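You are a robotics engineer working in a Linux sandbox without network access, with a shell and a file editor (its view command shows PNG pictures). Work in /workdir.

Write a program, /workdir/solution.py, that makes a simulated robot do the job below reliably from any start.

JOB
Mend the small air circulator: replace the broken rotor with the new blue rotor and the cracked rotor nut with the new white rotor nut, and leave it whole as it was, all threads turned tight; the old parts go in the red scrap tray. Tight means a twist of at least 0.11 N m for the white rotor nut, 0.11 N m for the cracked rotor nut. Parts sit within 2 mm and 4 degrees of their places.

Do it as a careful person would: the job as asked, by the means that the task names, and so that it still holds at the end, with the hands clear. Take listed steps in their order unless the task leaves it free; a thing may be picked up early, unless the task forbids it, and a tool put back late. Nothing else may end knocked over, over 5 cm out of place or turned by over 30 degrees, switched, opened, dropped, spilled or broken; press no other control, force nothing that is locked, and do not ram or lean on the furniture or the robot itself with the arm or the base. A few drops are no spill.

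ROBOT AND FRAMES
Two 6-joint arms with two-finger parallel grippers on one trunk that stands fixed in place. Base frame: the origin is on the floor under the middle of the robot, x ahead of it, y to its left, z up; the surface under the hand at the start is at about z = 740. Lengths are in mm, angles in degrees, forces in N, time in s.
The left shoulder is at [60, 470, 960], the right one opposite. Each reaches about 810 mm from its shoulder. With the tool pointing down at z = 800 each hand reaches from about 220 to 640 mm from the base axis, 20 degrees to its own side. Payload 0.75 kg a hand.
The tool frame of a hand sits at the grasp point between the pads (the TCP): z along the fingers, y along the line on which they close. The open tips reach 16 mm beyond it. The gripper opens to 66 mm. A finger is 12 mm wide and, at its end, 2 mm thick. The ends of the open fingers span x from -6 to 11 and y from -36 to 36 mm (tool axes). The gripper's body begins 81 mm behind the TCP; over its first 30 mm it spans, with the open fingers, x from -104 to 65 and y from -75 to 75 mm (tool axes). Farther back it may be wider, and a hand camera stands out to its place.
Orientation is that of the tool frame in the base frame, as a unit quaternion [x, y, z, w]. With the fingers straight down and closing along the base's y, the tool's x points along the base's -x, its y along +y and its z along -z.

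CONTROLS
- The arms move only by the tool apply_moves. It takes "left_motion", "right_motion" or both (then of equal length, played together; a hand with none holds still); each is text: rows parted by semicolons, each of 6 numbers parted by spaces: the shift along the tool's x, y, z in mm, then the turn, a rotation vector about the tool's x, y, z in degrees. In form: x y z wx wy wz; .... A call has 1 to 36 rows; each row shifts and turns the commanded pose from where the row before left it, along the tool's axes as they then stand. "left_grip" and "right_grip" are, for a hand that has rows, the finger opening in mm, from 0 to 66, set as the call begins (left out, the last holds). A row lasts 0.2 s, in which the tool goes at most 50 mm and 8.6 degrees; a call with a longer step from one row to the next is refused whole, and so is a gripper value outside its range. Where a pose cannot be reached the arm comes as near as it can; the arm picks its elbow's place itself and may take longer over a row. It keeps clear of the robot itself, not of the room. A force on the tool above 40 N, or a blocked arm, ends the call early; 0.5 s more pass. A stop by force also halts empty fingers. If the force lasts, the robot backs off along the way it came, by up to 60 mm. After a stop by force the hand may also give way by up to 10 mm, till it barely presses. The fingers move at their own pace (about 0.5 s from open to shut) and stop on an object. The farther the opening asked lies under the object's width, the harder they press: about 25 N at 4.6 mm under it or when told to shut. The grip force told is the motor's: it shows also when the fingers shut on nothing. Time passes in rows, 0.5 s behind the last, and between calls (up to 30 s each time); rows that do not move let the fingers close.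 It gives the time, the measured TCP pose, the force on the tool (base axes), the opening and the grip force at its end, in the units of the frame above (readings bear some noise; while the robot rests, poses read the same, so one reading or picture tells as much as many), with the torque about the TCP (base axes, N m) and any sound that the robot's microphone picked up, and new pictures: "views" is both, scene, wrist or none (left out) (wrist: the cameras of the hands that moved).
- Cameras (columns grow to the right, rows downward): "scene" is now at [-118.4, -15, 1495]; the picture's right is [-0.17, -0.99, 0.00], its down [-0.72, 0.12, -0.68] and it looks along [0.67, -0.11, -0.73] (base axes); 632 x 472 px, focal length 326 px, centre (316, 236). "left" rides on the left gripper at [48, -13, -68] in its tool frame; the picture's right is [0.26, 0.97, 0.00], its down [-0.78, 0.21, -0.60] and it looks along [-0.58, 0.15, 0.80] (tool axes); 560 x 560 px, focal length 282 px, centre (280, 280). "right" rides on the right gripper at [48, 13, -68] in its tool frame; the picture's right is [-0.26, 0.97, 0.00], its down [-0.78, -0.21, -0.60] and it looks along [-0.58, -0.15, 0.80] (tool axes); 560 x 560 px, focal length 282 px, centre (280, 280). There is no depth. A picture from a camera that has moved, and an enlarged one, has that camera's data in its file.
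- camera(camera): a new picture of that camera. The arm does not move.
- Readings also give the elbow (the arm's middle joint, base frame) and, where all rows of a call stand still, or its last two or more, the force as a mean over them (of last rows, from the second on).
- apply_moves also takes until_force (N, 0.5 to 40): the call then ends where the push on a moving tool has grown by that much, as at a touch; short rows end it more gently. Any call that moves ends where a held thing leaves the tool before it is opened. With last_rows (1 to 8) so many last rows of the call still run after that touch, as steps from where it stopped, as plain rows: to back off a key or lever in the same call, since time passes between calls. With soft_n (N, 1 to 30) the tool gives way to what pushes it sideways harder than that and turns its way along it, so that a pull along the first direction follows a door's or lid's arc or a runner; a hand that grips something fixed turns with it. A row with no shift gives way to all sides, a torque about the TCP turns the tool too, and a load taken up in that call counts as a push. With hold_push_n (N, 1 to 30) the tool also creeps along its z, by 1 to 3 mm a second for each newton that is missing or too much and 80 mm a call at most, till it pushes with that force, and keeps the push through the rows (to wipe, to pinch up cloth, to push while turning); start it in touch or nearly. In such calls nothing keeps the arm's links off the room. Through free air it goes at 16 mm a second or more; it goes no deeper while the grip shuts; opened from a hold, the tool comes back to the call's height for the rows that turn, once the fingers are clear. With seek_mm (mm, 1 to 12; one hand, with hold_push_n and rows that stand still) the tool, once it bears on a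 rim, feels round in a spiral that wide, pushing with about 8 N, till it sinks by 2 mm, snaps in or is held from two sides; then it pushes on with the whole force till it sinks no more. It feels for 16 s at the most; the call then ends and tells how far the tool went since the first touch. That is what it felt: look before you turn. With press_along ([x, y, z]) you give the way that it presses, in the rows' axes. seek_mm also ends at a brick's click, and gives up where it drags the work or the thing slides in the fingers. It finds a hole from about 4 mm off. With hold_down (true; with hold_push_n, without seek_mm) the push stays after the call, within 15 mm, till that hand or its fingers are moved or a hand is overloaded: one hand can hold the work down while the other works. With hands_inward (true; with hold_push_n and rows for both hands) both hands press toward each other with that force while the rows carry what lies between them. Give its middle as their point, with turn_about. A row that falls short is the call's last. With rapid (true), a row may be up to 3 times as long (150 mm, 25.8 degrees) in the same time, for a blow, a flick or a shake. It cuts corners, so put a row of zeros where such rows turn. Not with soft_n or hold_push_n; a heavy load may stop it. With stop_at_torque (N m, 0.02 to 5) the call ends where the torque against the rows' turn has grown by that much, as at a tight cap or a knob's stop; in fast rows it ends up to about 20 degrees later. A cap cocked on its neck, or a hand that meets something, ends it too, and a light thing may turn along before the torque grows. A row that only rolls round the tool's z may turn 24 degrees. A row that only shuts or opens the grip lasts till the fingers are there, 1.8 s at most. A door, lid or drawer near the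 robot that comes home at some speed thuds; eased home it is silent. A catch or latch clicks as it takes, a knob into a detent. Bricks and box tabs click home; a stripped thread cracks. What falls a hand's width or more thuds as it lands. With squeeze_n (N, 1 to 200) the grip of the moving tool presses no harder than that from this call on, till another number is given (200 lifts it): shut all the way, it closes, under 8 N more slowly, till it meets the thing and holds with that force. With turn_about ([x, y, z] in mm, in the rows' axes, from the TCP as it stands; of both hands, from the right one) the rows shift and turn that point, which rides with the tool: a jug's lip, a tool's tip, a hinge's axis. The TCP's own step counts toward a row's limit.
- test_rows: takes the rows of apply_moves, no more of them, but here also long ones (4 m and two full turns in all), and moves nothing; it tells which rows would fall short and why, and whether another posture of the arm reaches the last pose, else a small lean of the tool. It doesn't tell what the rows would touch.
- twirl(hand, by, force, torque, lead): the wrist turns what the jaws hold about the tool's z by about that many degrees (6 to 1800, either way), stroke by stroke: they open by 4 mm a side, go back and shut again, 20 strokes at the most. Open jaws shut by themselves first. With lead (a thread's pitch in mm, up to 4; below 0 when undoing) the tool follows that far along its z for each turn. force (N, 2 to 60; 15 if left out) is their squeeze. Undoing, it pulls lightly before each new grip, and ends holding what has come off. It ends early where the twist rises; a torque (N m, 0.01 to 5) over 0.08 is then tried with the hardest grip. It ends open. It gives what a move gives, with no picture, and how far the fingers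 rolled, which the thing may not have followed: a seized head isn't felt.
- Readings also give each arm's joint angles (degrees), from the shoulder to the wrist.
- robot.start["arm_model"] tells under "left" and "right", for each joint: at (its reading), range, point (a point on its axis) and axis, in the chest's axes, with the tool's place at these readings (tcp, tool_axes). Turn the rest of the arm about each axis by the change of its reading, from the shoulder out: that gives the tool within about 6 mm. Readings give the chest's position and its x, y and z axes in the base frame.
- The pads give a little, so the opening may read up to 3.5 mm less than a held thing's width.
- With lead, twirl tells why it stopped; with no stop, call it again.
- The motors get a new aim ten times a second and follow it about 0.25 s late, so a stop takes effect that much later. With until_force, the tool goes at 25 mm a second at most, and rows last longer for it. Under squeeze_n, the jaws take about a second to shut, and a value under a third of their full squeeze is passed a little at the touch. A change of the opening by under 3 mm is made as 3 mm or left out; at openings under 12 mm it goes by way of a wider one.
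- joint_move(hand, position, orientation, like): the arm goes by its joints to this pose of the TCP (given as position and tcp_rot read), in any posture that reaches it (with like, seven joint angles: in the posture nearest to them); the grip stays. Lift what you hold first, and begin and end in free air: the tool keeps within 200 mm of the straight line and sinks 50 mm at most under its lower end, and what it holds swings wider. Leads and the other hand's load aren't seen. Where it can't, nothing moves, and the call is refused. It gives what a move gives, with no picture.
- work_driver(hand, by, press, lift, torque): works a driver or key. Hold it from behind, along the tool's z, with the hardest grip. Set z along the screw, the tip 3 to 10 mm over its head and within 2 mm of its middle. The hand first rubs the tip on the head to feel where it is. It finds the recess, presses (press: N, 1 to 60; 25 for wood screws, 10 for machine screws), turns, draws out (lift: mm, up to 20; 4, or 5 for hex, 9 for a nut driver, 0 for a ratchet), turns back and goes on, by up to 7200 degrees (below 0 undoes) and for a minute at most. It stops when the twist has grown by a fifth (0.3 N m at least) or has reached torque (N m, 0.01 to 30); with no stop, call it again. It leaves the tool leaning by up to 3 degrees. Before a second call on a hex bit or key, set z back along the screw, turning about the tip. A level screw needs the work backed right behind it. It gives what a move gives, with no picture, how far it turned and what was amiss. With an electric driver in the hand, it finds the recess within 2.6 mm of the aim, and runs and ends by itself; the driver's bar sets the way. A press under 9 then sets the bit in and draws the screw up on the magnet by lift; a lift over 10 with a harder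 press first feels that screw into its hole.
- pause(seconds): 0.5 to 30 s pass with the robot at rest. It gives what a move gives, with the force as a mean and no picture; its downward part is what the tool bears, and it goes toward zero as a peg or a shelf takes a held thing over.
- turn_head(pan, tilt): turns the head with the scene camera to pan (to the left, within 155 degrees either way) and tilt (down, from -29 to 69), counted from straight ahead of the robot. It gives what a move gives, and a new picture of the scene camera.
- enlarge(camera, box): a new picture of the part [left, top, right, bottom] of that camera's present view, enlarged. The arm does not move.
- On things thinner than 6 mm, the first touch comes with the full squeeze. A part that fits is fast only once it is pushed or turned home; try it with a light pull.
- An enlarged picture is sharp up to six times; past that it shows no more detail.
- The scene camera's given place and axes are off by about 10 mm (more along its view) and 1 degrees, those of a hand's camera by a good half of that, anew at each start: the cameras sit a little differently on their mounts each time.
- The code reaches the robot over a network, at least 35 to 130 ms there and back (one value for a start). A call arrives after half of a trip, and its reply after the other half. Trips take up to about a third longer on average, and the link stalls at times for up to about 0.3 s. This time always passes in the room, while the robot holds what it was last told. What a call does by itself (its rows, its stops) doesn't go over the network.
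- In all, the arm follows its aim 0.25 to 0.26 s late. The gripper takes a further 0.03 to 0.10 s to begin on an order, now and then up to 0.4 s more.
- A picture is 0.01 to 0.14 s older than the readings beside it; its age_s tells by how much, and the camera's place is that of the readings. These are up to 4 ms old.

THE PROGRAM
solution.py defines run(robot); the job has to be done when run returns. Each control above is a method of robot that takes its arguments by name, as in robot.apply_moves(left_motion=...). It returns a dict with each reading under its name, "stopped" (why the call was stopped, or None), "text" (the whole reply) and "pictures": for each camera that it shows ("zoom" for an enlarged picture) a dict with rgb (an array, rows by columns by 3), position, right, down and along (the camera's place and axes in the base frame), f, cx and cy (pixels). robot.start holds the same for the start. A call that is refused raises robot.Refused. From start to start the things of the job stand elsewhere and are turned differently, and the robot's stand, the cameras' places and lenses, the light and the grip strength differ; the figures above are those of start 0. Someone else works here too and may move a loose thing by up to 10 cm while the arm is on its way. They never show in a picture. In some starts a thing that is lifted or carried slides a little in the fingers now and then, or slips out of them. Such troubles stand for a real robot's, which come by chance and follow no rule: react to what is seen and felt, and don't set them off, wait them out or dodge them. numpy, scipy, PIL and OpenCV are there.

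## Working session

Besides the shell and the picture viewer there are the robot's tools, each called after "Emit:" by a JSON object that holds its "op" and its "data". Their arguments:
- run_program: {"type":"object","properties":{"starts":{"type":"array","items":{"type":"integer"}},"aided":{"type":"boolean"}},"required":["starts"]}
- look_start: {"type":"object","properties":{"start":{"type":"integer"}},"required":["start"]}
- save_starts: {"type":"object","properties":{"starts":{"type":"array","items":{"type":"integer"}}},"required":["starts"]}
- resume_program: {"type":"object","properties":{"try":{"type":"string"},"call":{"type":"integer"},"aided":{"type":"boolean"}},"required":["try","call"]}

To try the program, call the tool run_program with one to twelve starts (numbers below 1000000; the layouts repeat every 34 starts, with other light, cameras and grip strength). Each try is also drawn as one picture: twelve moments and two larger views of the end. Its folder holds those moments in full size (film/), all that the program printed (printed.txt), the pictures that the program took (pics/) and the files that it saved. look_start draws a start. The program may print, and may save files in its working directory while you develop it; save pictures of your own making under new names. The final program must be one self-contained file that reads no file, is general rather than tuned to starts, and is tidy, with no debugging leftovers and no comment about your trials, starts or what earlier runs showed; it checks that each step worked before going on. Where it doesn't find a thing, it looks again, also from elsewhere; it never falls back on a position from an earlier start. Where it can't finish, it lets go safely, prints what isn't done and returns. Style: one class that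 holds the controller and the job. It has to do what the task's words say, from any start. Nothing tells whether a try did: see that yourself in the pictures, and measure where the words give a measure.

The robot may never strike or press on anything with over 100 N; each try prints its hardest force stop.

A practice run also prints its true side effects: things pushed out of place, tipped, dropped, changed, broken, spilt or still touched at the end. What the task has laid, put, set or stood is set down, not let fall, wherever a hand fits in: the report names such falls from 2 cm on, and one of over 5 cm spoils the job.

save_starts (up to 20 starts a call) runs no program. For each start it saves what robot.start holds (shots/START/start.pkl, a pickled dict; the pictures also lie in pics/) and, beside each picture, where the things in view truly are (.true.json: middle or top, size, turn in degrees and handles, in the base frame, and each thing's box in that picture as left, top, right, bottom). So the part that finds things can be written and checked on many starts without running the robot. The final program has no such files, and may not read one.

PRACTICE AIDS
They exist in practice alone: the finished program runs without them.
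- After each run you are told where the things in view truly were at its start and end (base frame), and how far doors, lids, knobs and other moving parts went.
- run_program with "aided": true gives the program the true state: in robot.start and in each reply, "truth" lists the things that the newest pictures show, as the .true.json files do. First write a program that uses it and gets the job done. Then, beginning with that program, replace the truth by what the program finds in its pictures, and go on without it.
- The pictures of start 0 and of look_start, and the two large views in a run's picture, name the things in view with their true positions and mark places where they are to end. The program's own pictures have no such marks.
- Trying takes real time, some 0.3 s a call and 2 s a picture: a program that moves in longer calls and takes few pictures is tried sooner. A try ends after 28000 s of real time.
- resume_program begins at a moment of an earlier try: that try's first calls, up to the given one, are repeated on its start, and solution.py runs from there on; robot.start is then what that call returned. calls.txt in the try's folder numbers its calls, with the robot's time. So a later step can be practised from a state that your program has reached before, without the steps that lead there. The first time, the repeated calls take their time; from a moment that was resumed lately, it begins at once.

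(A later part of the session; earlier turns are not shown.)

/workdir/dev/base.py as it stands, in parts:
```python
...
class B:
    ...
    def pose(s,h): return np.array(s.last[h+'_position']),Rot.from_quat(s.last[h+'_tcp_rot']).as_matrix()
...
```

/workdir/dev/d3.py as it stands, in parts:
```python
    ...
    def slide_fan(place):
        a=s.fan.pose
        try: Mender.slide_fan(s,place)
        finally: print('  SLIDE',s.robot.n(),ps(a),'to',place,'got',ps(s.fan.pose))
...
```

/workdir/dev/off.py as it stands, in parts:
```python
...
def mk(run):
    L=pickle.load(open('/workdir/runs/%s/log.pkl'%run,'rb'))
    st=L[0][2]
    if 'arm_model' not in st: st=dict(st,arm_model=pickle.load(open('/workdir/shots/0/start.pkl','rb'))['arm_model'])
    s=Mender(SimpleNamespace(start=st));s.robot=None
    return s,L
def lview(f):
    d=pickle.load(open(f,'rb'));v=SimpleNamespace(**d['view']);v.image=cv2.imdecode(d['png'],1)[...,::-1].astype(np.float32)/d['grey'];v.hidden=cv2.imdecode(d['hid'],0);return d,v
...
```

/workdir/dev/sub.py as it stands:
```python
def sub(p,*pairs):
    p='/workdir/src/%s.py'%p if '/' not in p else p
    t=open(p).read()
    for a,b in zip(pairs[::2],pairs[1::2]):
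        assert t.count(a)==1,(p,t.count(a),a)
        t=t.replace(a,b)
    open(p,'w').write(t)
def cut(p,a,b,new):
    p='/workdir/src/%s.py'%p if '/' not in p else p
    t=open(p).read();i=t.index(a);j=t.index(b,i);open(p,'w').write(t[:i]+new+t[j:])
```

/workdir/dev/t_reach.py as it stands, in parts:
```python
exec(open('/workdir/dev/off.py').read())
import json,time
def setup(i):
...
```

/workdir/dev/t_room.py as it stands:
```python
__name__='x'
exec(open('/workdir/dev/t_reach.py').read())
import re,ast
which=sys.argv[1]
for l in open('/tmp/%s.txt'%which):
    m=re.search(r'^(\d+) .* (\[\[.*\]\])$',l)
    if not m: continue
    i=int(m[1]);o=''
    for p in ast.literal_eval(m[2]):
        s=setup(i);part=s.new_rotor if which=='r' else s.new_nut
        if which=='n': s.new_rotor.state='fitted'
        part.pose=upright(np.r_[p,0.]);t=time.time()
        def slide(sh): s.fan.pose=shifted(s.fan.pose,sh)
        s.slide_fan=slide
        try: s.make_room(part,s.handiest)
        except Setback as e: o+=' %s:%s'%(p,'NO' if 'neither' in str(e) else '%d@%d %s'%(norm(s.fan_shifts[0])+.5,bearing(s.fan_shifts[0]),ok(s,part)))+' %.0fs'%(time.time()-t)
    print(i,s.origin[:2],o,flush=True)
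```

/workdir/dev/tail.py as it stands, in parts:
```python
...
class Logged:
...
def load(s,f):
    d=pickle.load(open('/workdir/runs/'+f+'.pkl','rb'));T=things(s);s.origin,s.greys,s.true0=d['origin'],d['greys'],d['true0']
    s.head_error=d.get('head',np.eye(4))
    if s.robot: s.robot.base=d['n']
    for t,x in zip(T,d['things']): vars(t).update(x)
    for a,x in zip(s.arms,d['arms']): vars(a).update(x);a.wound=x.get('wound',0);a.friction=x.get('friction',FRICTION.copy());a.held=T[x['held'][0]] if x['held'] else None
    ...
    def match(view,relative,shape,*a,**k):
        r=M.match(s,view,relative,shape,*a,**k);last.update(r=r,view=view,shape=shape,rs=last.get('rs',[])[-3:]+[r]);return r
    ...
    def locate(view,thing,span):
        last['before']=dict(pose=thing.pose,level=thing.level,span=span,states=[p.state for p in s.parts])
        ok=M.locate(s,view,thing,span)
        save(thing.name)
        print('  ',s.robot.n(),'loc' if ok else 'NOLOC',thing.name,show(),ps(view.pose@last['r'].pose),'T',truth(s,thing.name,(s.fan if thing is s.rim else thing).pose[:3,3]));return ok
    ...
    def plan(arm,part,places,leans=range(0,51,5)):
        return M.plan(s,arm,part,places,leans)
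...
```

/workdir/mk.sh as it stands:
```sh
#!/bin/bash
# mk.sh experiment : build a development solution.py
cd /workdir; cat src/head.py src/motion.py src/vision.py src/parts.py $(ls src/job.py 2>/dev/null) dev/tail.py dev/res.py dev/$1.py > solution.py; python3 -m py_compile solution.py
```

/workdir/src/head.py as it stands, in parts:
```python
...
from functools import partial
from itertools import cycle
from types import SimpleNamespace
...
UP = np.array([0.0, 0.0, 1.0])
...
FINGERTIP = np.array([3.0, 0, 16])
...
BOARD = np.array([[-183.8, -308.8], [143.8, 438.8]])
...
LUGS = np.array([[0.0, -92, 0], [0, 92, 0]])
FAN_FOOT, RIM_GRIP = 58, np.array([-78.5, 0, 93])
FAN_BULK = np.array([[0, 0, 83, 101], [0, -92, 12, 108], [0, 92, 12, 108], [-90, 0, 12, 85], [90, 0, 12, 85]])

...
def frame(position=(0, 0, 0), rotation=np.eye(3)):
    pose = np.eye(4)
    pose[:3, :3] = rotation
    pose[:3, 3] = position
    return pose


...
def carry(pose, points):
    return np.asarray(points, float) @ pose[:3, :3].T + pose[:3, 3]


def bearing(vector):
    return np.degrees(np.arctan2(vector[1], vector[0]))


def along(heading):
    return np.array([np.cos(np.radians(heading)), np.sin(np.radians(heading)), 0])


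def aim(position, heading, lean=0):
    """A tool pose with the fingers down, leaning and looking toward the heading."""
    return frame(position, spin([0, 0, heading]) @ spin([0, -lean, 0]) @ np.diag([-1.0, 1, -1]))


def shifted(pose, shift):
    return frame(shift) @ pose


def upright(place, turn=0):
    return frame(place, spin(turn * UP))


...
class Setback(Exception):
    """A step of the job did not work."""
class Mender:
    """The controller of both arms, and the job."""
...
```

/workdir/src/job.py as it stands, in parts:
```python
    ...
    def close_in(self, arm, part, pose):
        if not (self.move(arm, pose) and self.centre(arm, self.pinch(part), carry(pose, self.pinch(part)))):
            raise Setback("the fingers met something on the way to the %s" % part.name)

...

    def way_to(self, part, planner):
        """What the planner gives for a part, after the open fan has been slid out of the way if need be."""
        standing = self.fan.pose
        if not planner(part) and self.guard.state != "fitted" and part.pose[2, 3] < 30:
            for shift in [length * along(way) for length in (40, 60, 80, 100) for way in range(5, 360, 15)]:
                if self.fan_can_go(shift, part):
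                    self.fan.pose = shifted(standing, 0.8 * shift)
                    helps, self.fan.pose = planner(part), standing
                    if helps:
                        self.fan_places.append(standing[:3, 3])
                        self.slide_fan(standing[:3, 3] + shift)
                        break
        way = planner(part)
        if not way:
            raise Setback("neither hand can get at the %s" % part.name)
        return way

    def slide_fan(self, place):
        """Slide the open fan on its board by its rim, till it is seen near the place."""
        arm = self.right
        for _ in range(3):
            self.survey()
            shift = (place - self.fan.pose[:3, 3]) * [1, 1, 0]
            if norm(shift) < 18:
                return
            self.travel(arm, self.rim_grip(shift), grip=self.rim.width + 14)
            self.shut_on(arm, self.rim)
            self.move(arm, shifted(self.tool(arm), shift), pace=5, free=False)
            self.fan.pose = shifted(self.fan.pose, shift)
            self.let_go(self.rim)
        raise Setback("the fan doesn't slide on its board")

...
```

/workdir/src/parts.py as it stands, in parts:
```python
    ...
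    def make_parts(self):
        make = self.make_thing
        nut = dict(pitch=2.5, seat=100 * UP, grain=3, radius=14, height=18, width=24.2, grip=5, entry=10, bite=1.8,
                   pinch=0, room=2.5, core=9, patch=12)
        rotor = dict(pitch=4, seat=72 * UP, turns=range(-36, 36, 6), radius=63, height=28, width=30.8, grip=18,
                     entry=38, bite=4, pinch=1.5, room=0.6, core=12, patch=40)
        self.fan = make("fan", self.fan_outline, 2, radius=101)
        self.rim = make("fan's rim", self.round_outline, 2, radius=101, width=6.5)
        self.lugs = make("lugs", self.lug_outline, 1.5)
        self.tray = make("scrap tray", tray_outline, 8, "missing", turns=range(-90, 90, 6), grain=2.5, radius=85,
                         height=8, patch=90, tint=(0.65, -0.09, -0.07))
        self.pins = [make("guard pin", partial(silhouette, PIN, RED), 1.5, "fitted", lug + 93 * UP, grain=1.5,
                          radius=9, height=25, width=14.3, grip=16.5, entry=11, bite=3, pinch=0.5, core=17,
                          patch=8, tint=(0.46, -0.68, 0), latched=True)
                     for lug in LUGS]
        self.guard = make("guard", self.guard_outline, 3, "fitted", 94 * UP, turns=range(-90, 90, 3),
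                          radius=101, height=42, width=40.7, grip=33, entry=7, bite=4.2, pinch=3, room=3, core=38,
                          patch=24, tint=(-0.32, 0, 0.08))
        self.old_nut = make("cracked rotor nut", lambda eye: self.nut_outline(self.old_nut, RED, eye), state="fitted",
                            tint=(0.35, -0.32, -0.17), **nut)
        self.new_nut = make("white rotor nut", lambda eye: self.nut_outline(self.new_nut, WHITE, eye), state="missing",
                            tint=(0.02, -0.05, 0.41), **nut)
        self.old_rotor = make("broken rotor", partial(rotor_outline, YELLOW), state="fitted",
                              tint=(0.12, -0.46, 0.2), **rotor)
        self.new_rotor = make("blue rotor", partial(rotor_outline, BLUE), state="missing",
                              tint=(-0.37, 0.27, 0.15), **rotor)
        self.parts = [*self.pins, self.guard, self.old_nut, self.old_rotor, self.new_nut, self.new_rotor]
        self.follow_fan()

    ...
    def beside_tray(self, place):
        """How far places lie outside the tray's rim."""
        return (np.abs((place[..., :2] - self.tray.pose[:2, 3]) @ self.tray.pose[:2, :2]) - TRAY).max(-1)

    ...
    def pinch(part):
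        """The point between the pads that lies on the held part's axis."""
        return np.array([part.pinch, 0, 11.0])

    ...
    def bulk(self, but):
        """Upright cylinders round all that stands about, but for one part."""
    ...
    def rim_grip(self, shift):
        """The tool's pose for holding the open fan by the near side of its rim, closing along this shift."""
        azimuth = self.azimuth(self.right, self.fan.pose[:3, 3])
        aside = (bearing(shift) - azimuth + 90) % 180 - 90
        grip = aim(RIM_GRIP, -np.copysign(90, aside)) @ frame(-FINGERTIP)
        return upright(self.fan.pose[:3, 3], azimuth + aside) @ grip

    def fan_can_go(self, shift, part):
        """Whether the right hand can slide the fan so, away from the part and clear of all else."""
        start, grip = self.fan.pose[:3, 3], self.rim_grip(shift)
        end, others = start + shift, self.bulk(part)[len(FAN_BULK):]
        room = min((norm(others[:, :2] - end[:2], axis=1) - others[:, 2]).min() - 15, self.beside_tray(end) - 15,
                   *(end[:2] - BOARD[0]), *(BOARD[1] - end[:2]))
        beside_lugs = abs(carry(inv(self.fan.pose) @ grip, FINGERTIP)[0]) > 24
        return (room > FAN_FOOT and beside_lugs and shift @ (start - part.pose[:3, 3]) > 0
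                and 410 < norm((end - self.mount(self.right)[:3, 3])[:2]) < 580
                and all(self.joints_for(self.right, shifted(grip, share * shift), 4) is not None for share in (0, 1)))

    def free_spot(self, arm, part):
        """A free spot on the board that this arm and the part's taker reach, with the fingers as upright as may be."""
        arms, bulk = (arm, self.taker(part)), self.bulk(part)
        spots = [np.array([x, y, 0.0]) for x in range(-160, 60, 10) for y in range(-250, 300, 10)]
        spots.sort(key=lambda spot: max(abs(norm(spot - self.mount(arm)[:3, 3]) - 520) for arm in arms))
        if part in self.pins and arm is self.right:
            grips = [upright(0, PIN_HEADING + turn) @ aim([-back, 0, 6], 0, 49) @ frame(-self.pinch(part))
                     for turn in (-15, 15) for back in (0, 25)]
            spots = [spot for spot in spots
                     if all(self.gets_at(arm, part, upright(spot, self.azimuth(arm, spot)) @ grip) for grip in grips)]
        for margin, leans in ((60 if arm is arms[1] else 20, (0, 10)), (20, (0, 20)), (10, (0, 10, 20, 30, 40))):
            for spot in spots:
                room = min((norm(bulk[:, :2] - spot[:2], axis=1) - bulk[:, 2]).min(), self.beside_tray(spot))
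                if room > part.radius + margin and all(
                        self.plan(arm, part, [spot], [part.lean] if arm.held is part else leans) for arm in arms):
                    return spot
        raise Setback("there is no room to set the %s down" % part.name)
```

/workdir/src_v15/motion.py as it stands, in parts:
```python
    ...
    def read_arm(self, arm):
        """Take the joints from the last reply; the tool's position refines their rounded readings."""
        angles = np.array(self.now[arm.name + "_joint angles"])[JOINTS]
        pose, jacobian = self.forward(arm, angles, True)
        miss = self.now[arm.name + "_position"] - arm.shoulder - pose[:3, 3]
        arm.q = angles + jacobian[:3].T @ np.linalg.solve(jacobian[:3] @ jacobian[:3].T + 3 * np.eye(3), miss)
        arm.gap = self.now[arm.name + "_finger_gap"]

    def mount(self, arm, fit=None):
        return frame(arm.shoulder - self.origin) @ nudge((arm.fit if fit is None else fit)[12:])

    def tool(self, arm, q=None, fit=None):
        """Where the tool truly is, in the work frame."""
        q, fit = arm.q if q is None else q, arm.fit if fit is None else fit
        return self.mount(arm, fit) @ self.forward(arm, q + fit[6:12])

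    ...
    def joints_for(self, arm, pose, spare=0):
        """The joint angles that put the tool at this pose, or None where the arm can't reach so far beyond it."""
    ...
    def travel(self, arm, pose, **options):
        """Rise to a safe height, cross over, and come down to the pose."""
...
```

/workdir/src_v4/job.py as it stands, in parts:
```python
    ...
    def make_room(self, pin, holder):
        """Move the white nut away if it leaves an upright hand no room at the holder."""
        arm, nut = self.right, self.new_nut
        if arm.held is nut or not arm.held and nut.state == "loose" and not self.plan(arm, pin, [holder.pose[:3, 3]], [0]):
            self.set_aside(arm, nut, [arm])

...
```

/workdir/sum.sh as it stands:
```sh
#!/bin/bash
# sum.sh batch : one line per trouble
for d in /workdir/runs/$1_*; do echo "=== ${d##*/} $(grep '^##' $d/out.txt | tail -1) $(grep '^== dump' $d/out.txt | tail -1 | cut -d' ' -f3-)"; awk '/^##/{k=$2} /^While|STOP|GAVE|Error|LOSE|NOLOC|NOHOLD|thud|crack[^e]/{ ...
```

```bash
cd /workdir && sed 's/lag \[[^]]*\]//; s/  */ /g; s/\[ /[/g' runs/098_start341/out.txt | cut -c1-170 | head -70
```

```text
resumed 097_start341/s05.pkl 0.05041849077874616
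 378 loc white rotor nut h63 s0.95 o0 [-40.8 -149.6 0.1] y-0.0 t0.0 T [-41, -150, 0] y-5 t0
 CROWD white rotor nut [-27.6 -72.7 0. ]
 381 loc fan's rim h91 s0.83 o1 [0.7 0.3 0.4] y0.1 t0.1 T [0, 0, 0] y0 t0
 381 loc fan h137 s0.94 o0 [0.7 0.3 0.5] y0.1 t0.0 T [0, 0, 0] y0 t0
 shut 385 pt [-28.6 -73.1 93.4] F [-0.3 -1.1 3. ] Mz -0.27 gap 5.9
 392 loc fan's rim h89 s0.89 o0 [-34.6 -61.9 0.2] y0.1 t0.1 T [-34, -62, 0] y5 t0
 392 loc fan h135 s0.99 o0 [-34.7 -61.9 0.1] y5.2 t0.1 T [-34, -62, 0] y5 t0
 SLIDE 392 [0.4 -0.1 0. ] y0.1 t0.0 to [-27.2 -72.8 0. ] got [-34.7 -61.9 0.1] y5.2 t0.1
 CROWDED [-34.7 -61.9 0.1] y5.2 t0.1 fan [-34, -62, 0] y5 t0 | white rotor nut [-41, -150, 0] y-5 t0
## 5 screwing the white nut on tight
 393 approach right white rotor nut hd -107 lean 0 roll 0
 397 NOLOC white rotor nut h0 s0.00 o0 [-24.9 -180.3 0. ] y-0.0 t0.0 T [-41, -150, 0] y-5 t0
 SETBACK 397 []
While screwing the white nut on tight: the white rotor nut isn't where it was seen.
 404 loc fan's rim h170 s0.94 o1 [-34.9 -62.3 0.5] y5.2 t0.8 T [-34, -62, 0] y5 t0
 407 loc fan's rim h89 s0.83 o0 [-34.3 -62.1 0.2] y5.2 t0.1 T [-34, -62, 0] y5 t0
 407 loc fan h134 s0.94 o0 [-34.4 -62.1 0.2] y5.2 t0.0 T [-34, -62, 0] y5 t0
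 search white rotor nut [-42. -148. 0.] y-0.0 t0.0 T [-41, -150, 0] y-5 t0
 416 loc fan's rim h91 s0.84 o0 [-34.2 -62. 0.3] y5.2 t0.1 T [-34, -62, 0] y5 t0
 416 loc fan h137 s0.95 o0 [-34.2 -62. 0.3] y5.1 t0.0 T [-34, -62, 0] y5 t0
 shut 421 pt [-117.5 -67.6 99.6] F [-5.4 -3.4 15.6] Mz -0.05 gap 0.0
 SLIDE 421 [-34.4 -62.1 0.2] y5.2 t0.0 to [5.4 -58.6 0.2] got [-34.2 -62. 0.3] y5.1 t0.0
 SETBACK 421 []
While screwing the white nut on tight: the fingers didn't close on the fan's rim.
 427 loc fan's rim h170 s0.94 o1 [-34.6 -62.1 0.5] y5.1 t0.8 T [-34, -62, 0] y5 t0
 430 loc fan's rim h87 s0.81 o0 [-34.1 -61.8 0.2] y5.1 t0.1 T [-34, -62, 0] y5 t0
 430 loc fan h132 s0.94 o0 [-34.2 -61.8 0.2] y5.0 t0.0 T [-34, -62, 0] y5 t0
 433 loc fan's rim h89 s0.82 o0 [-34.3 -61.6 0.1] y5.0 t0.1 T [-34, -62, 0] y5 t0
 433 loc fan h135 s0.93 o0 [-34.4 -61.6 0.2] y5.1 t0.0 T [-34, -62, 0] y5 t0
 shut 438 pt [-117.4 -65.1 99.5] F [-5.3 -3.6 15.1] Mz -0.09 gap 0.0
 SLIDE 438 [-34.2 -61.8 0.2] y5.0 t0.0 to [5.7 -58.3 0.2] got [-34.4 -61.6 0.2] y5.1 t0.0
 SETBACK 438 []
While screwing the white nut on tight: the fingers didn't close on the fan's rim.
 444 loc fan's rim h170 s0.94 o1 [-34.1 -61.8 0.3] y5.1 t0.7 T [-34, -61, 0] y5 t0
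 447 loc fan's rim h88 s0.82 o0 [-33.5 -61.5 0.2] y5.1 t0.1 T [-34, -61, 0] y5 t0
 447 loc fan h137 s0.94 o0 [-33.5 -61.5 0.2] y4.9 t0.0 T [-34, -61, 0] y5 t0
 450 loc fan's rim h89 s0.84 o0 [-33.7 -61.6 -0.1] y4.9 t0.1 T [-34, -61, 0] y5 t0
 450 loc fan h134 s0.94 o0 [-33.8 -61.6 -0. ] y4.9 t0.0 T [-34, -61, 0] y5 t0
 shut 455 pt [-110.6 -67.7 100.6] F [0.1 -2.6 15.9] Mz 0.04 gap 20.8
 SLIDE 455 [-33.5 -61.5 0.2] y4.9 t0.0 to [6.3 -58. 0.2] got [-33.8 -61.6 -0. ] y4.9 t0.0
 SETBACK 455 []
While screwing the white nut on tight: the fingers didn't close on the fan's rim.
 461 loc fan's rim h171 s0.95 o1 [-33.9 -62. 0.2] y4.9 t0.9 T [-34, -61, 0] y5 t0
 464 loc fan's rim h88 s0.83 o0 [-34. -61.6 0.2] y4.9 t0.1 T [-34, -61, 0] y5 t0
 464 loc fan h134 s0.94 o0 [-34. -61.6 0.2] y4.8 t0.0 T [-34, -61, 0] y5 t0
 467 loc fan's rim h89 s0.82 o0 [-33.6 -61.7 0.1] y4.8 t0.1 T [-34, -61, 0] y5 t0
 467 loc fan h137 s0.93 o0 [-33.7 -61.7 0.1] y4.8 t0.0 T [-34, -61, 0] y5 t0
 shut 472 pt [-117. -65.8 99.5] F [-5.4 -3. 18.3] Mz -0.05 gap 0.0
 SLIDE 472 [-34. -61.6 0.2] y4.8 t0.0 to [5.8 -58.1 0.2] got [-33.7 -61.7 0.1] y4.8 t0.0
 SETBACK 472 []
While screwing the white nut on tight: the fingers didn't close on the fan's rim.
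 478 loc fan's rim h171 s0.95 o1 [-33.8 -61.5 0.4] y4.8 t0.8 T [-33, -61, 0] y5 t0
 481 loc fan's rim h88 s0.83 o0 [-33.4 -61.4 0.2] y4.8 t0.1 T [-33, -61, 0] y5 t0
 481 loc fan h136 s0.94 o0 [-33.5 -61.4 0.2] y4.6 t0.0 T [-33, -61, 0] y5 t0
 484 loc fan's rim h86 s0.81 o0 [-33.2 -61.1 0.2] y4.6 t0.1 T [-33, -61, 0] y5 t0
 484 loc fan h134 s0.93 o0 [-33.3 -61. 0.2] y4.5 t0.0 T [-33, -61, 0] y5 t0
 shut 489 pt [-116.6 -64.6 99.6] F [-4.3 -3.2 16.6] Mz -0.10 gap 0.0
 SLIDE 489 [-33.5 -61.4 0.2] y4.6 t0.0 to [6.3 -57.9 0.2] got [-33.3 -61. 0.2] y4.5 t0.0
 SETBACK 489 []
While screwing the white nut on tight: the fingers didn't close on the fan's rim.
 495 loc fan's rim h171 s0.95 o1 [-33.3 -61.4 0.2] y4.6 t0.8 T [-33, -61, 0] y4 t0
 498 loc fan's rim h87 s0.81 o0 [-33.1 -61. 0.2] y4.5 t0.1 T [-33, -61, 0] y4 t0
 498 loc fan h132 s0.92 o0 [-33.2 -60.9 0.3] y4.3 t0.0 T [-33, -61, 0] y4 t0
 501 loc fan's rim h88 s0.81 o0 [-33. -61.1 -0. ] y4.3 t0.1 T [-33, -61, 0] y4 t0
 501 loc fan h135 s0.92 o0 [-33.1 -61.1 0. ] y4.4 t0.0 T [-33, -61, 0] y4 t0
 shut 506 pt [-116.4 -64.7 99.6] F [-4. -4.2 15. ] Mz -0.12 gap 0.0
 SLIDE 506 [-33.2 -60.9 0.3] y4.3 t0.0 to [6.7 -57.4 0.3] got [-33.1 -61.1 0. ] y4.4 t0.0
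 SETBACK 506 []
While screwing the white nut on tight: the fingers didn't close on the fan's rim.
```

```bash
cd /workdir && python3 - <<'E'
exec(open('/workdir/dev/sub.py').read())
sub('job','''            self.travel(arm, self.rim_grip(shift), grip=self.rim.width + 14)
''','''            self.travel(arm, shifted(self.rim_grip(shift), 25 * UP), grip=self.rim.width + 28)
            self.close_in(arm, self.rim, self.rim_grip(shift))
''')
sub('parts','radius=101, width=6.5)','radius=101, width=6.5, pinch=3)',
'''        grip = aim(RIM_GRIP, -np.copysign(90, aside)) @ frame(-FINGERTIP)
''','''        grip = aim(RIM_GRIP, -np.copysign(90, aside)) @ frame(-self.pinch(self.rim))
''')
sub('head','[-78.5, 0, 93]','[-78.5, 0, 97]')
E
./mk.sh d3; cat > dev/t_rim.py <<'E'
exec(open('/workdir/dev/off.py').read())
R=[]
s,L=mk('097_start345')
F=sorted(glob.glob("/workdir/runs/09[57]_start*/o_*rim.jpg"))
for f in F[::2]+[f for f in F if '345/o_18' in f or '345/o_23' in f or '317/o_52' in f]:
    d,v=lview(f[:f.index('_fan')]+'.pkl')
    if v.camera!='right' or d['tag']!="fan's rim" or d['before']['states'][2]=='fitted': continue
    for p,x in zip(s.parts,d['before']['states']): p.state=x
    P=v.pose@d['pose'];row=[]
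    for g in (1,1.5,2):
      for off in (0,12):
        s.rim.grain=g;s.fan.pose=shifted(P,off*along(37*len(R)));last=[]
        def m(*a,**k): r=Mender.match(s,*a,**k);last.append(r);return r
        s.match=m;ok=s.locate(v,s.rim,4 if off else 6);r=last[-1]
        row+=[r.share,norm((v.pose@r.pose-P)[:2,3])]
    R.append(row)
R=np.array(R);print(len(R));np.set_printoptions(precision=2)
print(np.percentile(R,[0,1,5,50,95,99,100],axis=0))
for k in range(3): print('false accept',((R[:,4*k+2]>.55)&(R[:,4*k+3]>3)).sum())
E
timeout 500 python3 dev/t_rim.py
```

```text
239
[[ 0.5   0.    0.04  0.01  0.53  0.01  0.07  0.03  0.67  0.01  0.09  0.01]
 [ 0.51  0.    0.06  0.02  0.58  0.01  0.07  0.04  0.8   0.03  0.11  0.04]
 [ 0.62  0.    0.08  0.23  0.75  0.02  0.1   0.1   0.82  0.05  0.12  0.11]
 [ 0.76  0.    0.18  8.94  0.89  0.06  0.23  8.67  0.91  0.12  0.29  8.9 ]
 [ 0.88  0.02  0.64 16.57  0.94  0.17  0.83 16.82  0.95  0.36  0.91 16.89]
 [ 0.92  1.87  0.8  18.12  0.96  1.85  0.92 18.09  0.98  1.83  0.95 18.1 ]
 [ 0.94  2.15  0.9  18.84  0.98  2.12  0.96 18.83  0.98  2.13  0.98 18.81]]
false accept 0
false accept 0
false accept 0
```

Emit:
{"op": "resume_program", "data": {"try": "097_start341", "call": 375, "aided": true}}

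```text
start 341: the program ran to its end; ended at 924 s after 184 calls; force stops 0; side effects: sf body was pushed out of place; sf body is still touched; picture: runs/099_start341/film.png
truly, at the start (base frame, mm): blue rotor middle [470.0, 89.0, 763.0], turned -90.0 degrees; front guard middle [420.0, -85.0, 864.0], turned -90.0 degrees; white rotor nut middle [379.0, -235.0, 758.0], turned -95.0 degrees; guard pin middle [420.0, 7.0, 854.0], turned -90.0 degrees; guard pin middle [420.0, -177.0, 854.0], turned -90.0 degrees; broken rotor middle [413.0, -88.0, 835.0], turned -90.0 degrees; cracked rotor nut middle [420.0, -85.0, 858.0], turned -90.0 degrees; red scrap tray top [400.0, 269.0, 753.0], turned -90.0 degrees; small fan body middle [420.0, -85.0, 804.0], turned -90.0 degrees; fan parts board middle [400.0, -20.0, 750.0], turned -90.0 degrees; red scrap tray middle [400.0, 269.0, 760.0], turned -90.0 degrees
truly, at the end (base frame, mm): blue rotor middle [387.0, -151.0, 835.0], turned -101.0 degrees; front guard middle [401.0, -506.0, 761.0], turned -90.0 degrees; white rotor nut middle [379.0, -234.0, 758.0], turned -95.0 degrees; guard pin middle [400.0, -413.0, 752.0], turned -101.0 degrees; guard pin middle [402.0, -598.0, 753.0], turned -102.0 degrees; broken rotor middle [424.0, 264.0, 767.0], turned -93.0 degrees; cracked rotor nut middle [327.0, 266.0, 762.0], turned 27.0 degrees; red scrap tray top [400.0, 270.0, 753.0], turned -90.0 degrees; small fan body middle [388.0, -148.0, 804.0], turned -87.0 degrees; fan parts board middle [400.0, -19.0, 750.0], turned -90.0 degrees; red scrap tray middle [400.0, 270.0, 760.0], turned -90.0 degrees; small air circulator leaflet middle [699.0, -115.0, 873.0], turned -93.0 degrees
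```

```bash
cd /workdir && sed 's/  */ /g; s/\[ /[/g' runs/099_start341/out.txt | grep -v "loc fan" | cut -c1-170 | head -24; python3 - <<'E'
exec(open('/workdir/dev/off.py').read())
s,L=mk('099_start341');load(s,'097_start341/s05')
for n in range(44,56):
    r=L[n][2]
    if 'left_position' in r:
        s.now=r;s.read_arm(s.right);print(n+375,L[n][0],L[n][1].get('right_grip'),carry(s.tool(s.right),[3,0,11]),s.right.q,r['right_wrist_force'],r['right_finger_gap'])
E
```

```text
resumed 097_start341/s05.pkl 0.0607669618006909
 378 loc white rotor nut h64 s0.96 o0 [-40.7 -150.2 0.1] y-0.0 t0.0 T [-41, -150, 0] y-5 t0
 CROWD white rotor nut [-27.5 -73.3 0. ]
 shut 387 pt [-27.2 -73.7 93.5] lag [0.2 0. -0. 0.1 0. -0.4] F [-0.2 -1.8 0.2] Mz -0.28 gap 5.7
 SLIDE 394 [0.4 -0.1 0. ] y0.1 t0.0 to [-27.1 -73.4 0. ] got [-33.4 -63.1 0.2] y5.1 t0.0
 CROWDED [-33.4 -63.1 0.2] y5.1 t0.0 fan [-33, -63, 0] y5 t0 | white rotor nut [-41, -150, 0] y-5 t0
## 5 screwing the white nut on tight
 395 approach right white rotor nut hd -107 lean 0 roll 0
 399 NOLOC white rotor nut h3 s0.05 o0 [-40.6 -178.6 0. ] y-0.0 t0.0 T [-41, -150, 0] y-5 t0
 SETBACK 399 []
While screwing the white nut on tight: the white rotor nut isn't where it was seen.
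 search white rotor nut [-42. -150.5 0. ] y-0.0 t0.0 T [-41, -150, 0] y-5 t0
 SLIDE 427 [-33.4 -63.1 0.2] y5.1 t0.0 to [6.4 -59.6 0.2] got [-33.1 -63.2 0.2] y5.2 t0.0
 SETBACK 427 []
While screwing the white nut on tight: the fingers met something on the way to the fan's rim.
 SLIDE 449 [-33.2 -63. 0.2] y5.0 t0.0 to [6.7 -59.5 0.2] got [-33.2 -63.2 0. ] y5.0 t0.1
 SETBACK 449 []
While screwing the white nut on tight: the fingers met something on the way to the fan's rim.
 SLIDE 471 [-33.1 -62.9 0.2] y4.5 t0.0 to [6.8 -59.4 0.2] got [-33.1 -63.1 0.2] y4.5 t0.0
 SETBACK 471 []
While screwing the white nut on tight: the fingers met something on the way to the fan's rim.
 SLIDE 493 [-33.1 -62.9 0.4] y4.2 t0.0 to [6.7 -59.4 0.4] got [-33. -62.8 0.3] y4.1 t0.0
 SETBACK 493 []
While screwing the white nut on tight: the fingers met something on the way to the fan's rim.
419 joint_move None [-27.7 -62.6 147.1] [45.6 25.8 83.5 -4.  70.4 39.1] [-4.0, -4.4, -0.7] 65.6
420 apply_moves 34.5 [-111.   -70.   144.2] [ 53.6  15.5 100.3  -3.9  64.3 -42.7] [2.9, 4.1, -0.5] 34.6
421 apply_moves 34.5 [-110.9  -69.7  122.3] [ 53.7  17.3 102.1  -4.1  60.4 -42.7] [-0.5, 0.1, 2.0] 34.6
422 apply_moves None [-110.9  -69.9  104.3] [ 53.6  19.  103.5  -3.9  57.3 -42.9] [-2.4, -3.5, 14.4] 35.4
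423 apply_moves None [-110.8  -69.9  104.3] [ 53.6  19.  103.5  -3.9  57.3 -42.9] [-5.0, -5.5, 20.1] 35.1
424 apply_moves None [-110.8  -69.9  104.3] [ 53.6  19.  103.5  -3.9  57.3 -42.9] [-4.7, -5.2, 19.6] 35.1
425 apply_moves None [-110.7  -69.8  104.3] [ 53.6  19.  103.5  -3.9  57.3 -42.9] [-6.5, -8.1, 21.7] 35.4
426 apply_moves None [-110.5  -69.6  104.3] [ 53.6  19.  103.5  -3.9  57.2 -42.9] [-5.5, -7.0, 24.8] 35.4
427 apply_moves None [-110.9  -69.6  104.3] [ 53.5  19.  103.5  -3.7  57.3 -43.1] [-3.4, -3.4, 11.4] 35.1
428 apply_moves None [-111.1  -69.7  104.3] [ 53.5  19.  103.5  -3.6  57.4 -43.1] [-2.1, -1.8, 9.1] 34.6
429 apply_moves 39.6 [-109.3  -69.9  104.8] [ 53.5  19.  103.5  -3.9  57.1 -43.1] [0.5, -0.1, 9.5] 39.4
430 apply_moves None [-111.1  -72.3  134.8] [ 53.4  16.6 100.6  -3.9  63.8 -43. ] [-1.0, 0.5, -2.8] 39.7
```

```bash
cd /workdir && python3 - <<'E'
exec(open('/workdir/dev/sub.py').read())
sub('parts','''        beside_lugs = abs(carry(inv(self.fan.pose) @ grip, FINGERTIP)[0]) > 24
        return (room > FAN_FOOT and beside_lugs and''','''        bare_rim = np.abs(carry(inv(self.fan.pose) @ grip, FINGERTIP)[:2]).min() > 24
        return (room > FAN_FOOT and bare_rim and''',
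'radius=101, width=6.5, pinch=3)','grain=2, radius=101, width=6, pinch=3)')
sub('head','[-90, 0, 12, 85], [90, 0, 12, 85]','[-90, 0, 12, 99], [90, 0, 12, 99]')
sub('job','for way in range(5, 360, 15)]','for way in range(0, 360, 15)]')
E
./mk.sh d3;  python3 - <<'E'
exec(open('/workdir/dev/sub.py').read())
sub('/workdir/dev/t_room.py',"def slide(sh): s.fan.pose=shifted(s.fan.pose,sh)","def slide(p): s.fan.pose=frame(p)",
"try: s.make_room(part,s.handiest)","try: s.way_to(part,s.handiest);raise Setback('')","norm(s.fan_shifts[0])+.5,bearing(s.fan_shifts[0])","norm(s.fan.pose[:2,3])+.5,bearing(s.fan.pose[:2,3])")
E
python3 dev/t_room.py r; python3 dev/t_room.py n | grep -o "\[[-0-9, ]*\]:\(NO\|[168]\)[^ ]*"
```

```text
0 [ 470. -235.]  [67, 108]:40@150 d 0s
2 [ 470. -185.]  [19, 120]:40@-149 d 0s
4 [ 520. -235.]  [38, 129]:40@-149 d 0s [68, 103]:40@-120 d 0s [98, 90]:40@-149 d 0s [84, 139]:40@-149 r 0s [129, 128]:40@150 r 0s
12 [ 520. -235.]  [126, 174]:40@150 r 0s [99, 87]:40@-149 d 0s [95, 128]:40@-149 r 0s [97, 146]:40@150 r 0s
16 [ 470. -135.]  [120, 103]:40@150 l 0s
17 [ 520. -185.]  [104, 174]:40@-149 r 0s [124, 193]:NO 1s [75, 129]:40@-149 r 0s [106, 117]:40@-149 r 0s [108, 140]:60@-149 r 1s [126, 153]:60@-149 r 1s
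22 [ 520. -185.]  [134, 174]:NO 2s [119, 192]:NO 2s [49, 113]:60@-59 r 1s [88, 107]:60@-149 r 1s [116, 107]:40@-149 r 0s [110, 139]:60@-149 r 1s [115, 156]:60@-149 r 1s
24 [ 470. -185.]  [68, 104]:40@-149 d 0s [91, 101]:40@-149 d 0s
30 [ 570. -185.]  [74, 203]:NO 1s [27, 131]:80@-135 r 1s [51, 129]:80@-149 r 1s [67, 142]:NO 0s [52, 168]:40@-135 r 0s
31 [ 520. -135.]  [28, 121]:40@-149 l 0s
[-27, 80]:NO
[-4, -84]:NO
[-20, -71]:60@135
[-87, 13]:80@-59
```

Emit:
{"op": "resume_program", "data": {"try": "097_start341", "call": 375, "aided": true}}

```text
start 341: the program ran to its end; ended at 1245 s after 407 calls; force stops 0; side effects: none; picture: runs/100_start341/film.png
truly, at the start (base frame, mm): blue rotor middle [470.0, 89.0, 763.0], turned -90.0 degrees; front guard middle [420.0, -85.0, 864.0], turned -90.0 degrees; white rotor nut middle [379.0, -235.0, 758.0], turned -95.0 degrees; guard pin middle [420.0, 7.0, 854.0], turned -90.0 degrees; guard pin middle [420.0, -177.0, 854.0], turned -90.0 degrees; broken rotor middle [413.0, -88.0, 835.0], turned -90.0 degrees; cracked rotor nut middle [420.0, -85.0, 858.0], turned -90.0 degrees; red scrap tray top [400.0, 269.0, 753.0], turned -90.0 degrees; small fan body middle [420.0, -85.0, 804.0], turned -90.0 degrees; fan parts board middle [400.0, -20.0, 750.0], turned -90.0 degrees; red scrap tray middle [400.0, 269.0, 760.0], turned -90.0 degrees
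truly, at the end (base frame, mm): blue rotor middle [422.0, -101.0, 835.0], turned -101.0 degrees; front guard middle [423.0, -97.0, 864.0], turned -87.0 degrees; guard pin middle [418.0, -5.0, 854.0], turned -102.0 degrees; guard pin middle [427.0, -189.0, 854.0], turned -98.0 degrees; broken rotor middle [424.0, 264.0, 767.0], turned -93.0 degrees; cracked rotor nut middle [326.0, 266.0, 762.0], turned 27.0 degrees; red scrap tray top [400.0, 269.0, 753.0], turned -90.0 degrees; red scrap tray middle [400.0, 269.0, 760.0], turned -90.0 degrees; small fan body middle [422.0, -97.0, 804.0], turned -87.0 degrees
```

```bash
cd /workdir && ./sum.sh 100; grep SLIDE runs/100_start341/out.txt; python3 - <<'E'
__name__='x'
exec(open('/workdir/dev/t_reach.py').read())
for i,p in((8,[-27,80]),(26,[-4,-84])):
  s=setup(i);part=s.new_nut;s.new_rotor.state='fitted';part.pose=upright(np.r_[p,0.])
  for way in range(0,360,15):
    sh=60*along(way);g=s.rim_grip(sh)
    if way%90 in(30,45,60) and sh[:2]@p<0: print(i,way,s.fan_can_go(sh,part),int(norm((sh-s.mount(s.right)[:3,3])[:2])),[s.joints_for(s.right,shifted(g,k*sh),4) for k in(0,1)])
E
```

```text
=== 100_start341 ## 8 checking the work s09 call 782 t 1245.3
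 [5] 400 NOLOC white rotor nut h0 s0.00 o0 [-35.9 -182.1 0. ] y-0.0 t0.0 T [-41, -150, 0] y-5 t0
 [5] While screwing the white nut on tight: the white rotor nut isn't where it was seen.
  SLIDE 395 [ 0.4 -0.1  0. ] y0.1 t0.0 to [-27.  -73.3   0. ] got [-29.2 -62.    0.1] y3.2 t0.0
  SLIDE 433 [-28.9 -61.9   0.2] y3.2 t0.0 to [  5.8 -41.9   0.2] got [ -6.9 -45.5   0.4] y3.1 t0.0
  SLIDE 658 [ -7.2 -46.6   0.2] y3.0 t0.0 to [-28.9 -61.9   0.2] got [-25.8 -61.3   0. ] y3.3 t0.0
  SLIDE 674 [-25.8 -61.3   0. ] y3.3 t0.0 to [ 0.4 -0.1  0. ] got [  2.3 -12.5   0.1] y3.0 t0.0
8 210 True 470 [array([ 41.2,  27. ,  91.6,  -0. ,  61.4, -78.8]), array([ 42.9,  17.6, 107.1,  -0. ,  55.2, -77.1])]
8 225 True 469 [array([37.9, 26.8, 91.8,  0.1, 61.3, 82.8]), array([ 36.8,  17.4, 107.6,   0.1,  55.1,  81.7])]
8 240 True 473 [array([35.4, 27.9, 90. ,  0.1, 62.1, 65.3]), array([ 31.9,  19.2, 104.6,   0.1,  56.2,  61.8])]
8 300 True 523 [array([30.7, 40.6, 67.4,  0. , 72.1,  0.7]), array([24.2, 41.1, 66.3, -0. , 72.6, -5.8])]
8 315 True 538 [array([47.8, 41.6, 65.5,  0. , 73. ,  2.7]), array([41.3, 41.7, 65.3,  0. , 73.1, -3.8])]
8 330 True 553 [array([ 47.7,  37.3,  73.3,  -0. ,  69.4, -12.4]), array([ 41.3,  40.6,  67.2,  -0. ,  72.2, -18.8])]
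26 30 False 655 [array([ 49.5,  40.2,  68. ,  -0. ,  71.8, -70.6]), array([ 47.5,  55.9,  38.3,  -0. ,  85.8, -72.5])]
26 45 False 657 [array([ 47.3,  39.2,  69.8,  -0. ,  70.9, -87.7]), array([ 47. ,  55.3,  39.6,  -0. ,  85.2, -88. ])]
26 60 False 656 [array([44.4, 39.9, 68.6,  0. , 71.5, 74.3]), array([46. , 55.7, 38.7,  0. , 85.6, 75.9])]
26 120 False 617 [array([39.2, 56.8, 36.6,  0. , 86.7,  9.2]), None]
26 135 False 602 [None, None]
26 150 False 586 [None, None]
```

```bash
cd /workdir && python3 dev/t_room.py n | grep NO; python3 - <<'E'
__name__='x'
exec(open('/workdir/dev/t_reach.py').read())
s=setup(8);part=s.new_nut;s.new_rotor.state='fitted';part.pose=upright(np.r_[-27,80,0.])
for L in (32,48,64,80,200):
    s.fan.pose=frame(L*along(315));print(L,s.plan(s.right,part,[part.pose[:3,3]]),s.plan(s.left,part,[part.pose[:3,3]]))
E
```

```text
8 [ 470. -135.]  [-27, 80]:NO 0s
26 [470. -35.]  [-4, -84]:NO 0s
32 namespace(lean=10, headings=[np.float64(-42.703655218164016)]) namespace(lean=20, headings=[np.float64(-53.88835864379018)])
48 namespace(lean=5, headings=[np.float64(-72.70365521816402)]) namespace(lean=20, headings=[np.float64(-53.88835864379018)])
64 namespace(lean=5, headings=[np.float64(-57.703655218164016)]) namespace(lean=20, headings=[np.float64(-53.88835864379018)])
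80 namespace(lean=0, headings=[np.float64(107.29634478183598)]) namespace(lean=20, headings=[np.float64(-53.88835864379018)])
200 namespace(lean=0, headings=[np.float64(47.296344781835984)]) namespace(lean=20, headings=[np.float64(-53.88835864379018)])
```

```bash
cd /workdir && python3 - <<'E'
exec(open('/workdir/dev/sub.py').read())
cut('job','    def way_to(self','    def slide_fan(self','''    def way_to(self, part, planner):
        """What the planner gives for a part, after the open fan has been slid out of the way if need be."""
        if not planner(part) and self.guard.state != "fitted" and part.pose[2, 3] < 30:
            place = self.place_for_fan(part, planner)
            if place is not None:
                self.fan_places.append(self.fan.pose[:3, 3])
                self.slide_fan(place)
        way = planner(part)
        if not way:
            raise Setback("neither hand can get at the %s" % part.name)
        return way

''')
sub('job','''            if norm(shift) < 18:''','''            if norm(shift) < 15:''',
'''shifted(self.tool(arm), shift), pace=5''','''shifted(self.tool(arm), shift + 8 * along(bearing(shift))), pace=5''',
'''"""Slide the open fan on its board by its rim, till it is seen near the place."""''',
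'''"""Slide the open fan by its rim, leading it by what the arm gives, till it is seen near the place."""''')
cut('parts','    def fan_can_go(self','    def free_spot(self','''    def fan_can_go(self, shift, part):
        """Whether the right hand can slide the fan so, clear of all but this part, and work on it there."""
        end, grip = self.fan.pose[:3, 3] + shift, self.rim_grip(shift)
        others = self.bulk(part)[len(FAN_BULK):]
        room = min((norm(others[:, :2] - end[:2], axis=1) - others[:, 2]).min() - 15, self.beside_tray(end) - 15,
                   *(end[:2] - BOARD[0]), *(BOARD[1] - end[:2]))
        bare_rim = np.abs(carry(inv(self.fan.pose) @ grip, FINGERTIP)[:2]).min() > 26
        return (room > FAN_FOOT and bare_rim and 410 < norm((end - self.mount(self.right)[:3, 3])[:2]) < 590
                and all(self.joints_for(self.right, shifted(grip, share * shift), 10) is not None for share in (0, 1)))

    def place_for_fan(self, part, planner):
        """The nearest place for the fan, if any, round which the planner would find a way to the part."""
        standing, away = self.fan.pose, bearing((self.fan.pose - part.pose)[:3, 3])
        for length, turn in product((40, 60, 80, 100), sorted(range(-90, 91, 10), key=abs)):
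            shift = length * along(away + turn)
            helps = self.fan_can_go(shift, part)
            for share in (0.8, 1.1):
                self.fan.pose = shifted(standing, share * shift)
                helps, self.fan.pose = helps and planner(part), standing
            if helps:
                return standing[:3, 3] + shift
        return None

''')
sub('head','import cycle','import cycle, product')
E
./mk.sh d3; python3 dev/t_room.py r| grep -o "\[[-0-9, ]*\]:\(NO\|[168]\)[^ ]*" | tr '\n' ' '; python3 dev/t_room.py n | grep -o "\[[-0-9, ]*\]:\(NO\|[168]\)[^ ]*"| tr '\n' ' '
```

```text
[124, 193]:NO [108, 140]:60@-127 [126, 153]:60@-129 [134, 174]:NO [119, 192]:NO [49, 113]:60@-113 [88, 107]:60@-129 [110, 139]:60@-128 [115, 156]:60@-126 [74, 203]:NO [27, 131]:60@-111 [51, 129]:80@-121 [67, 142]:60@-115 [-4, -84]:60@157 [-20, -71]:60@134 
```

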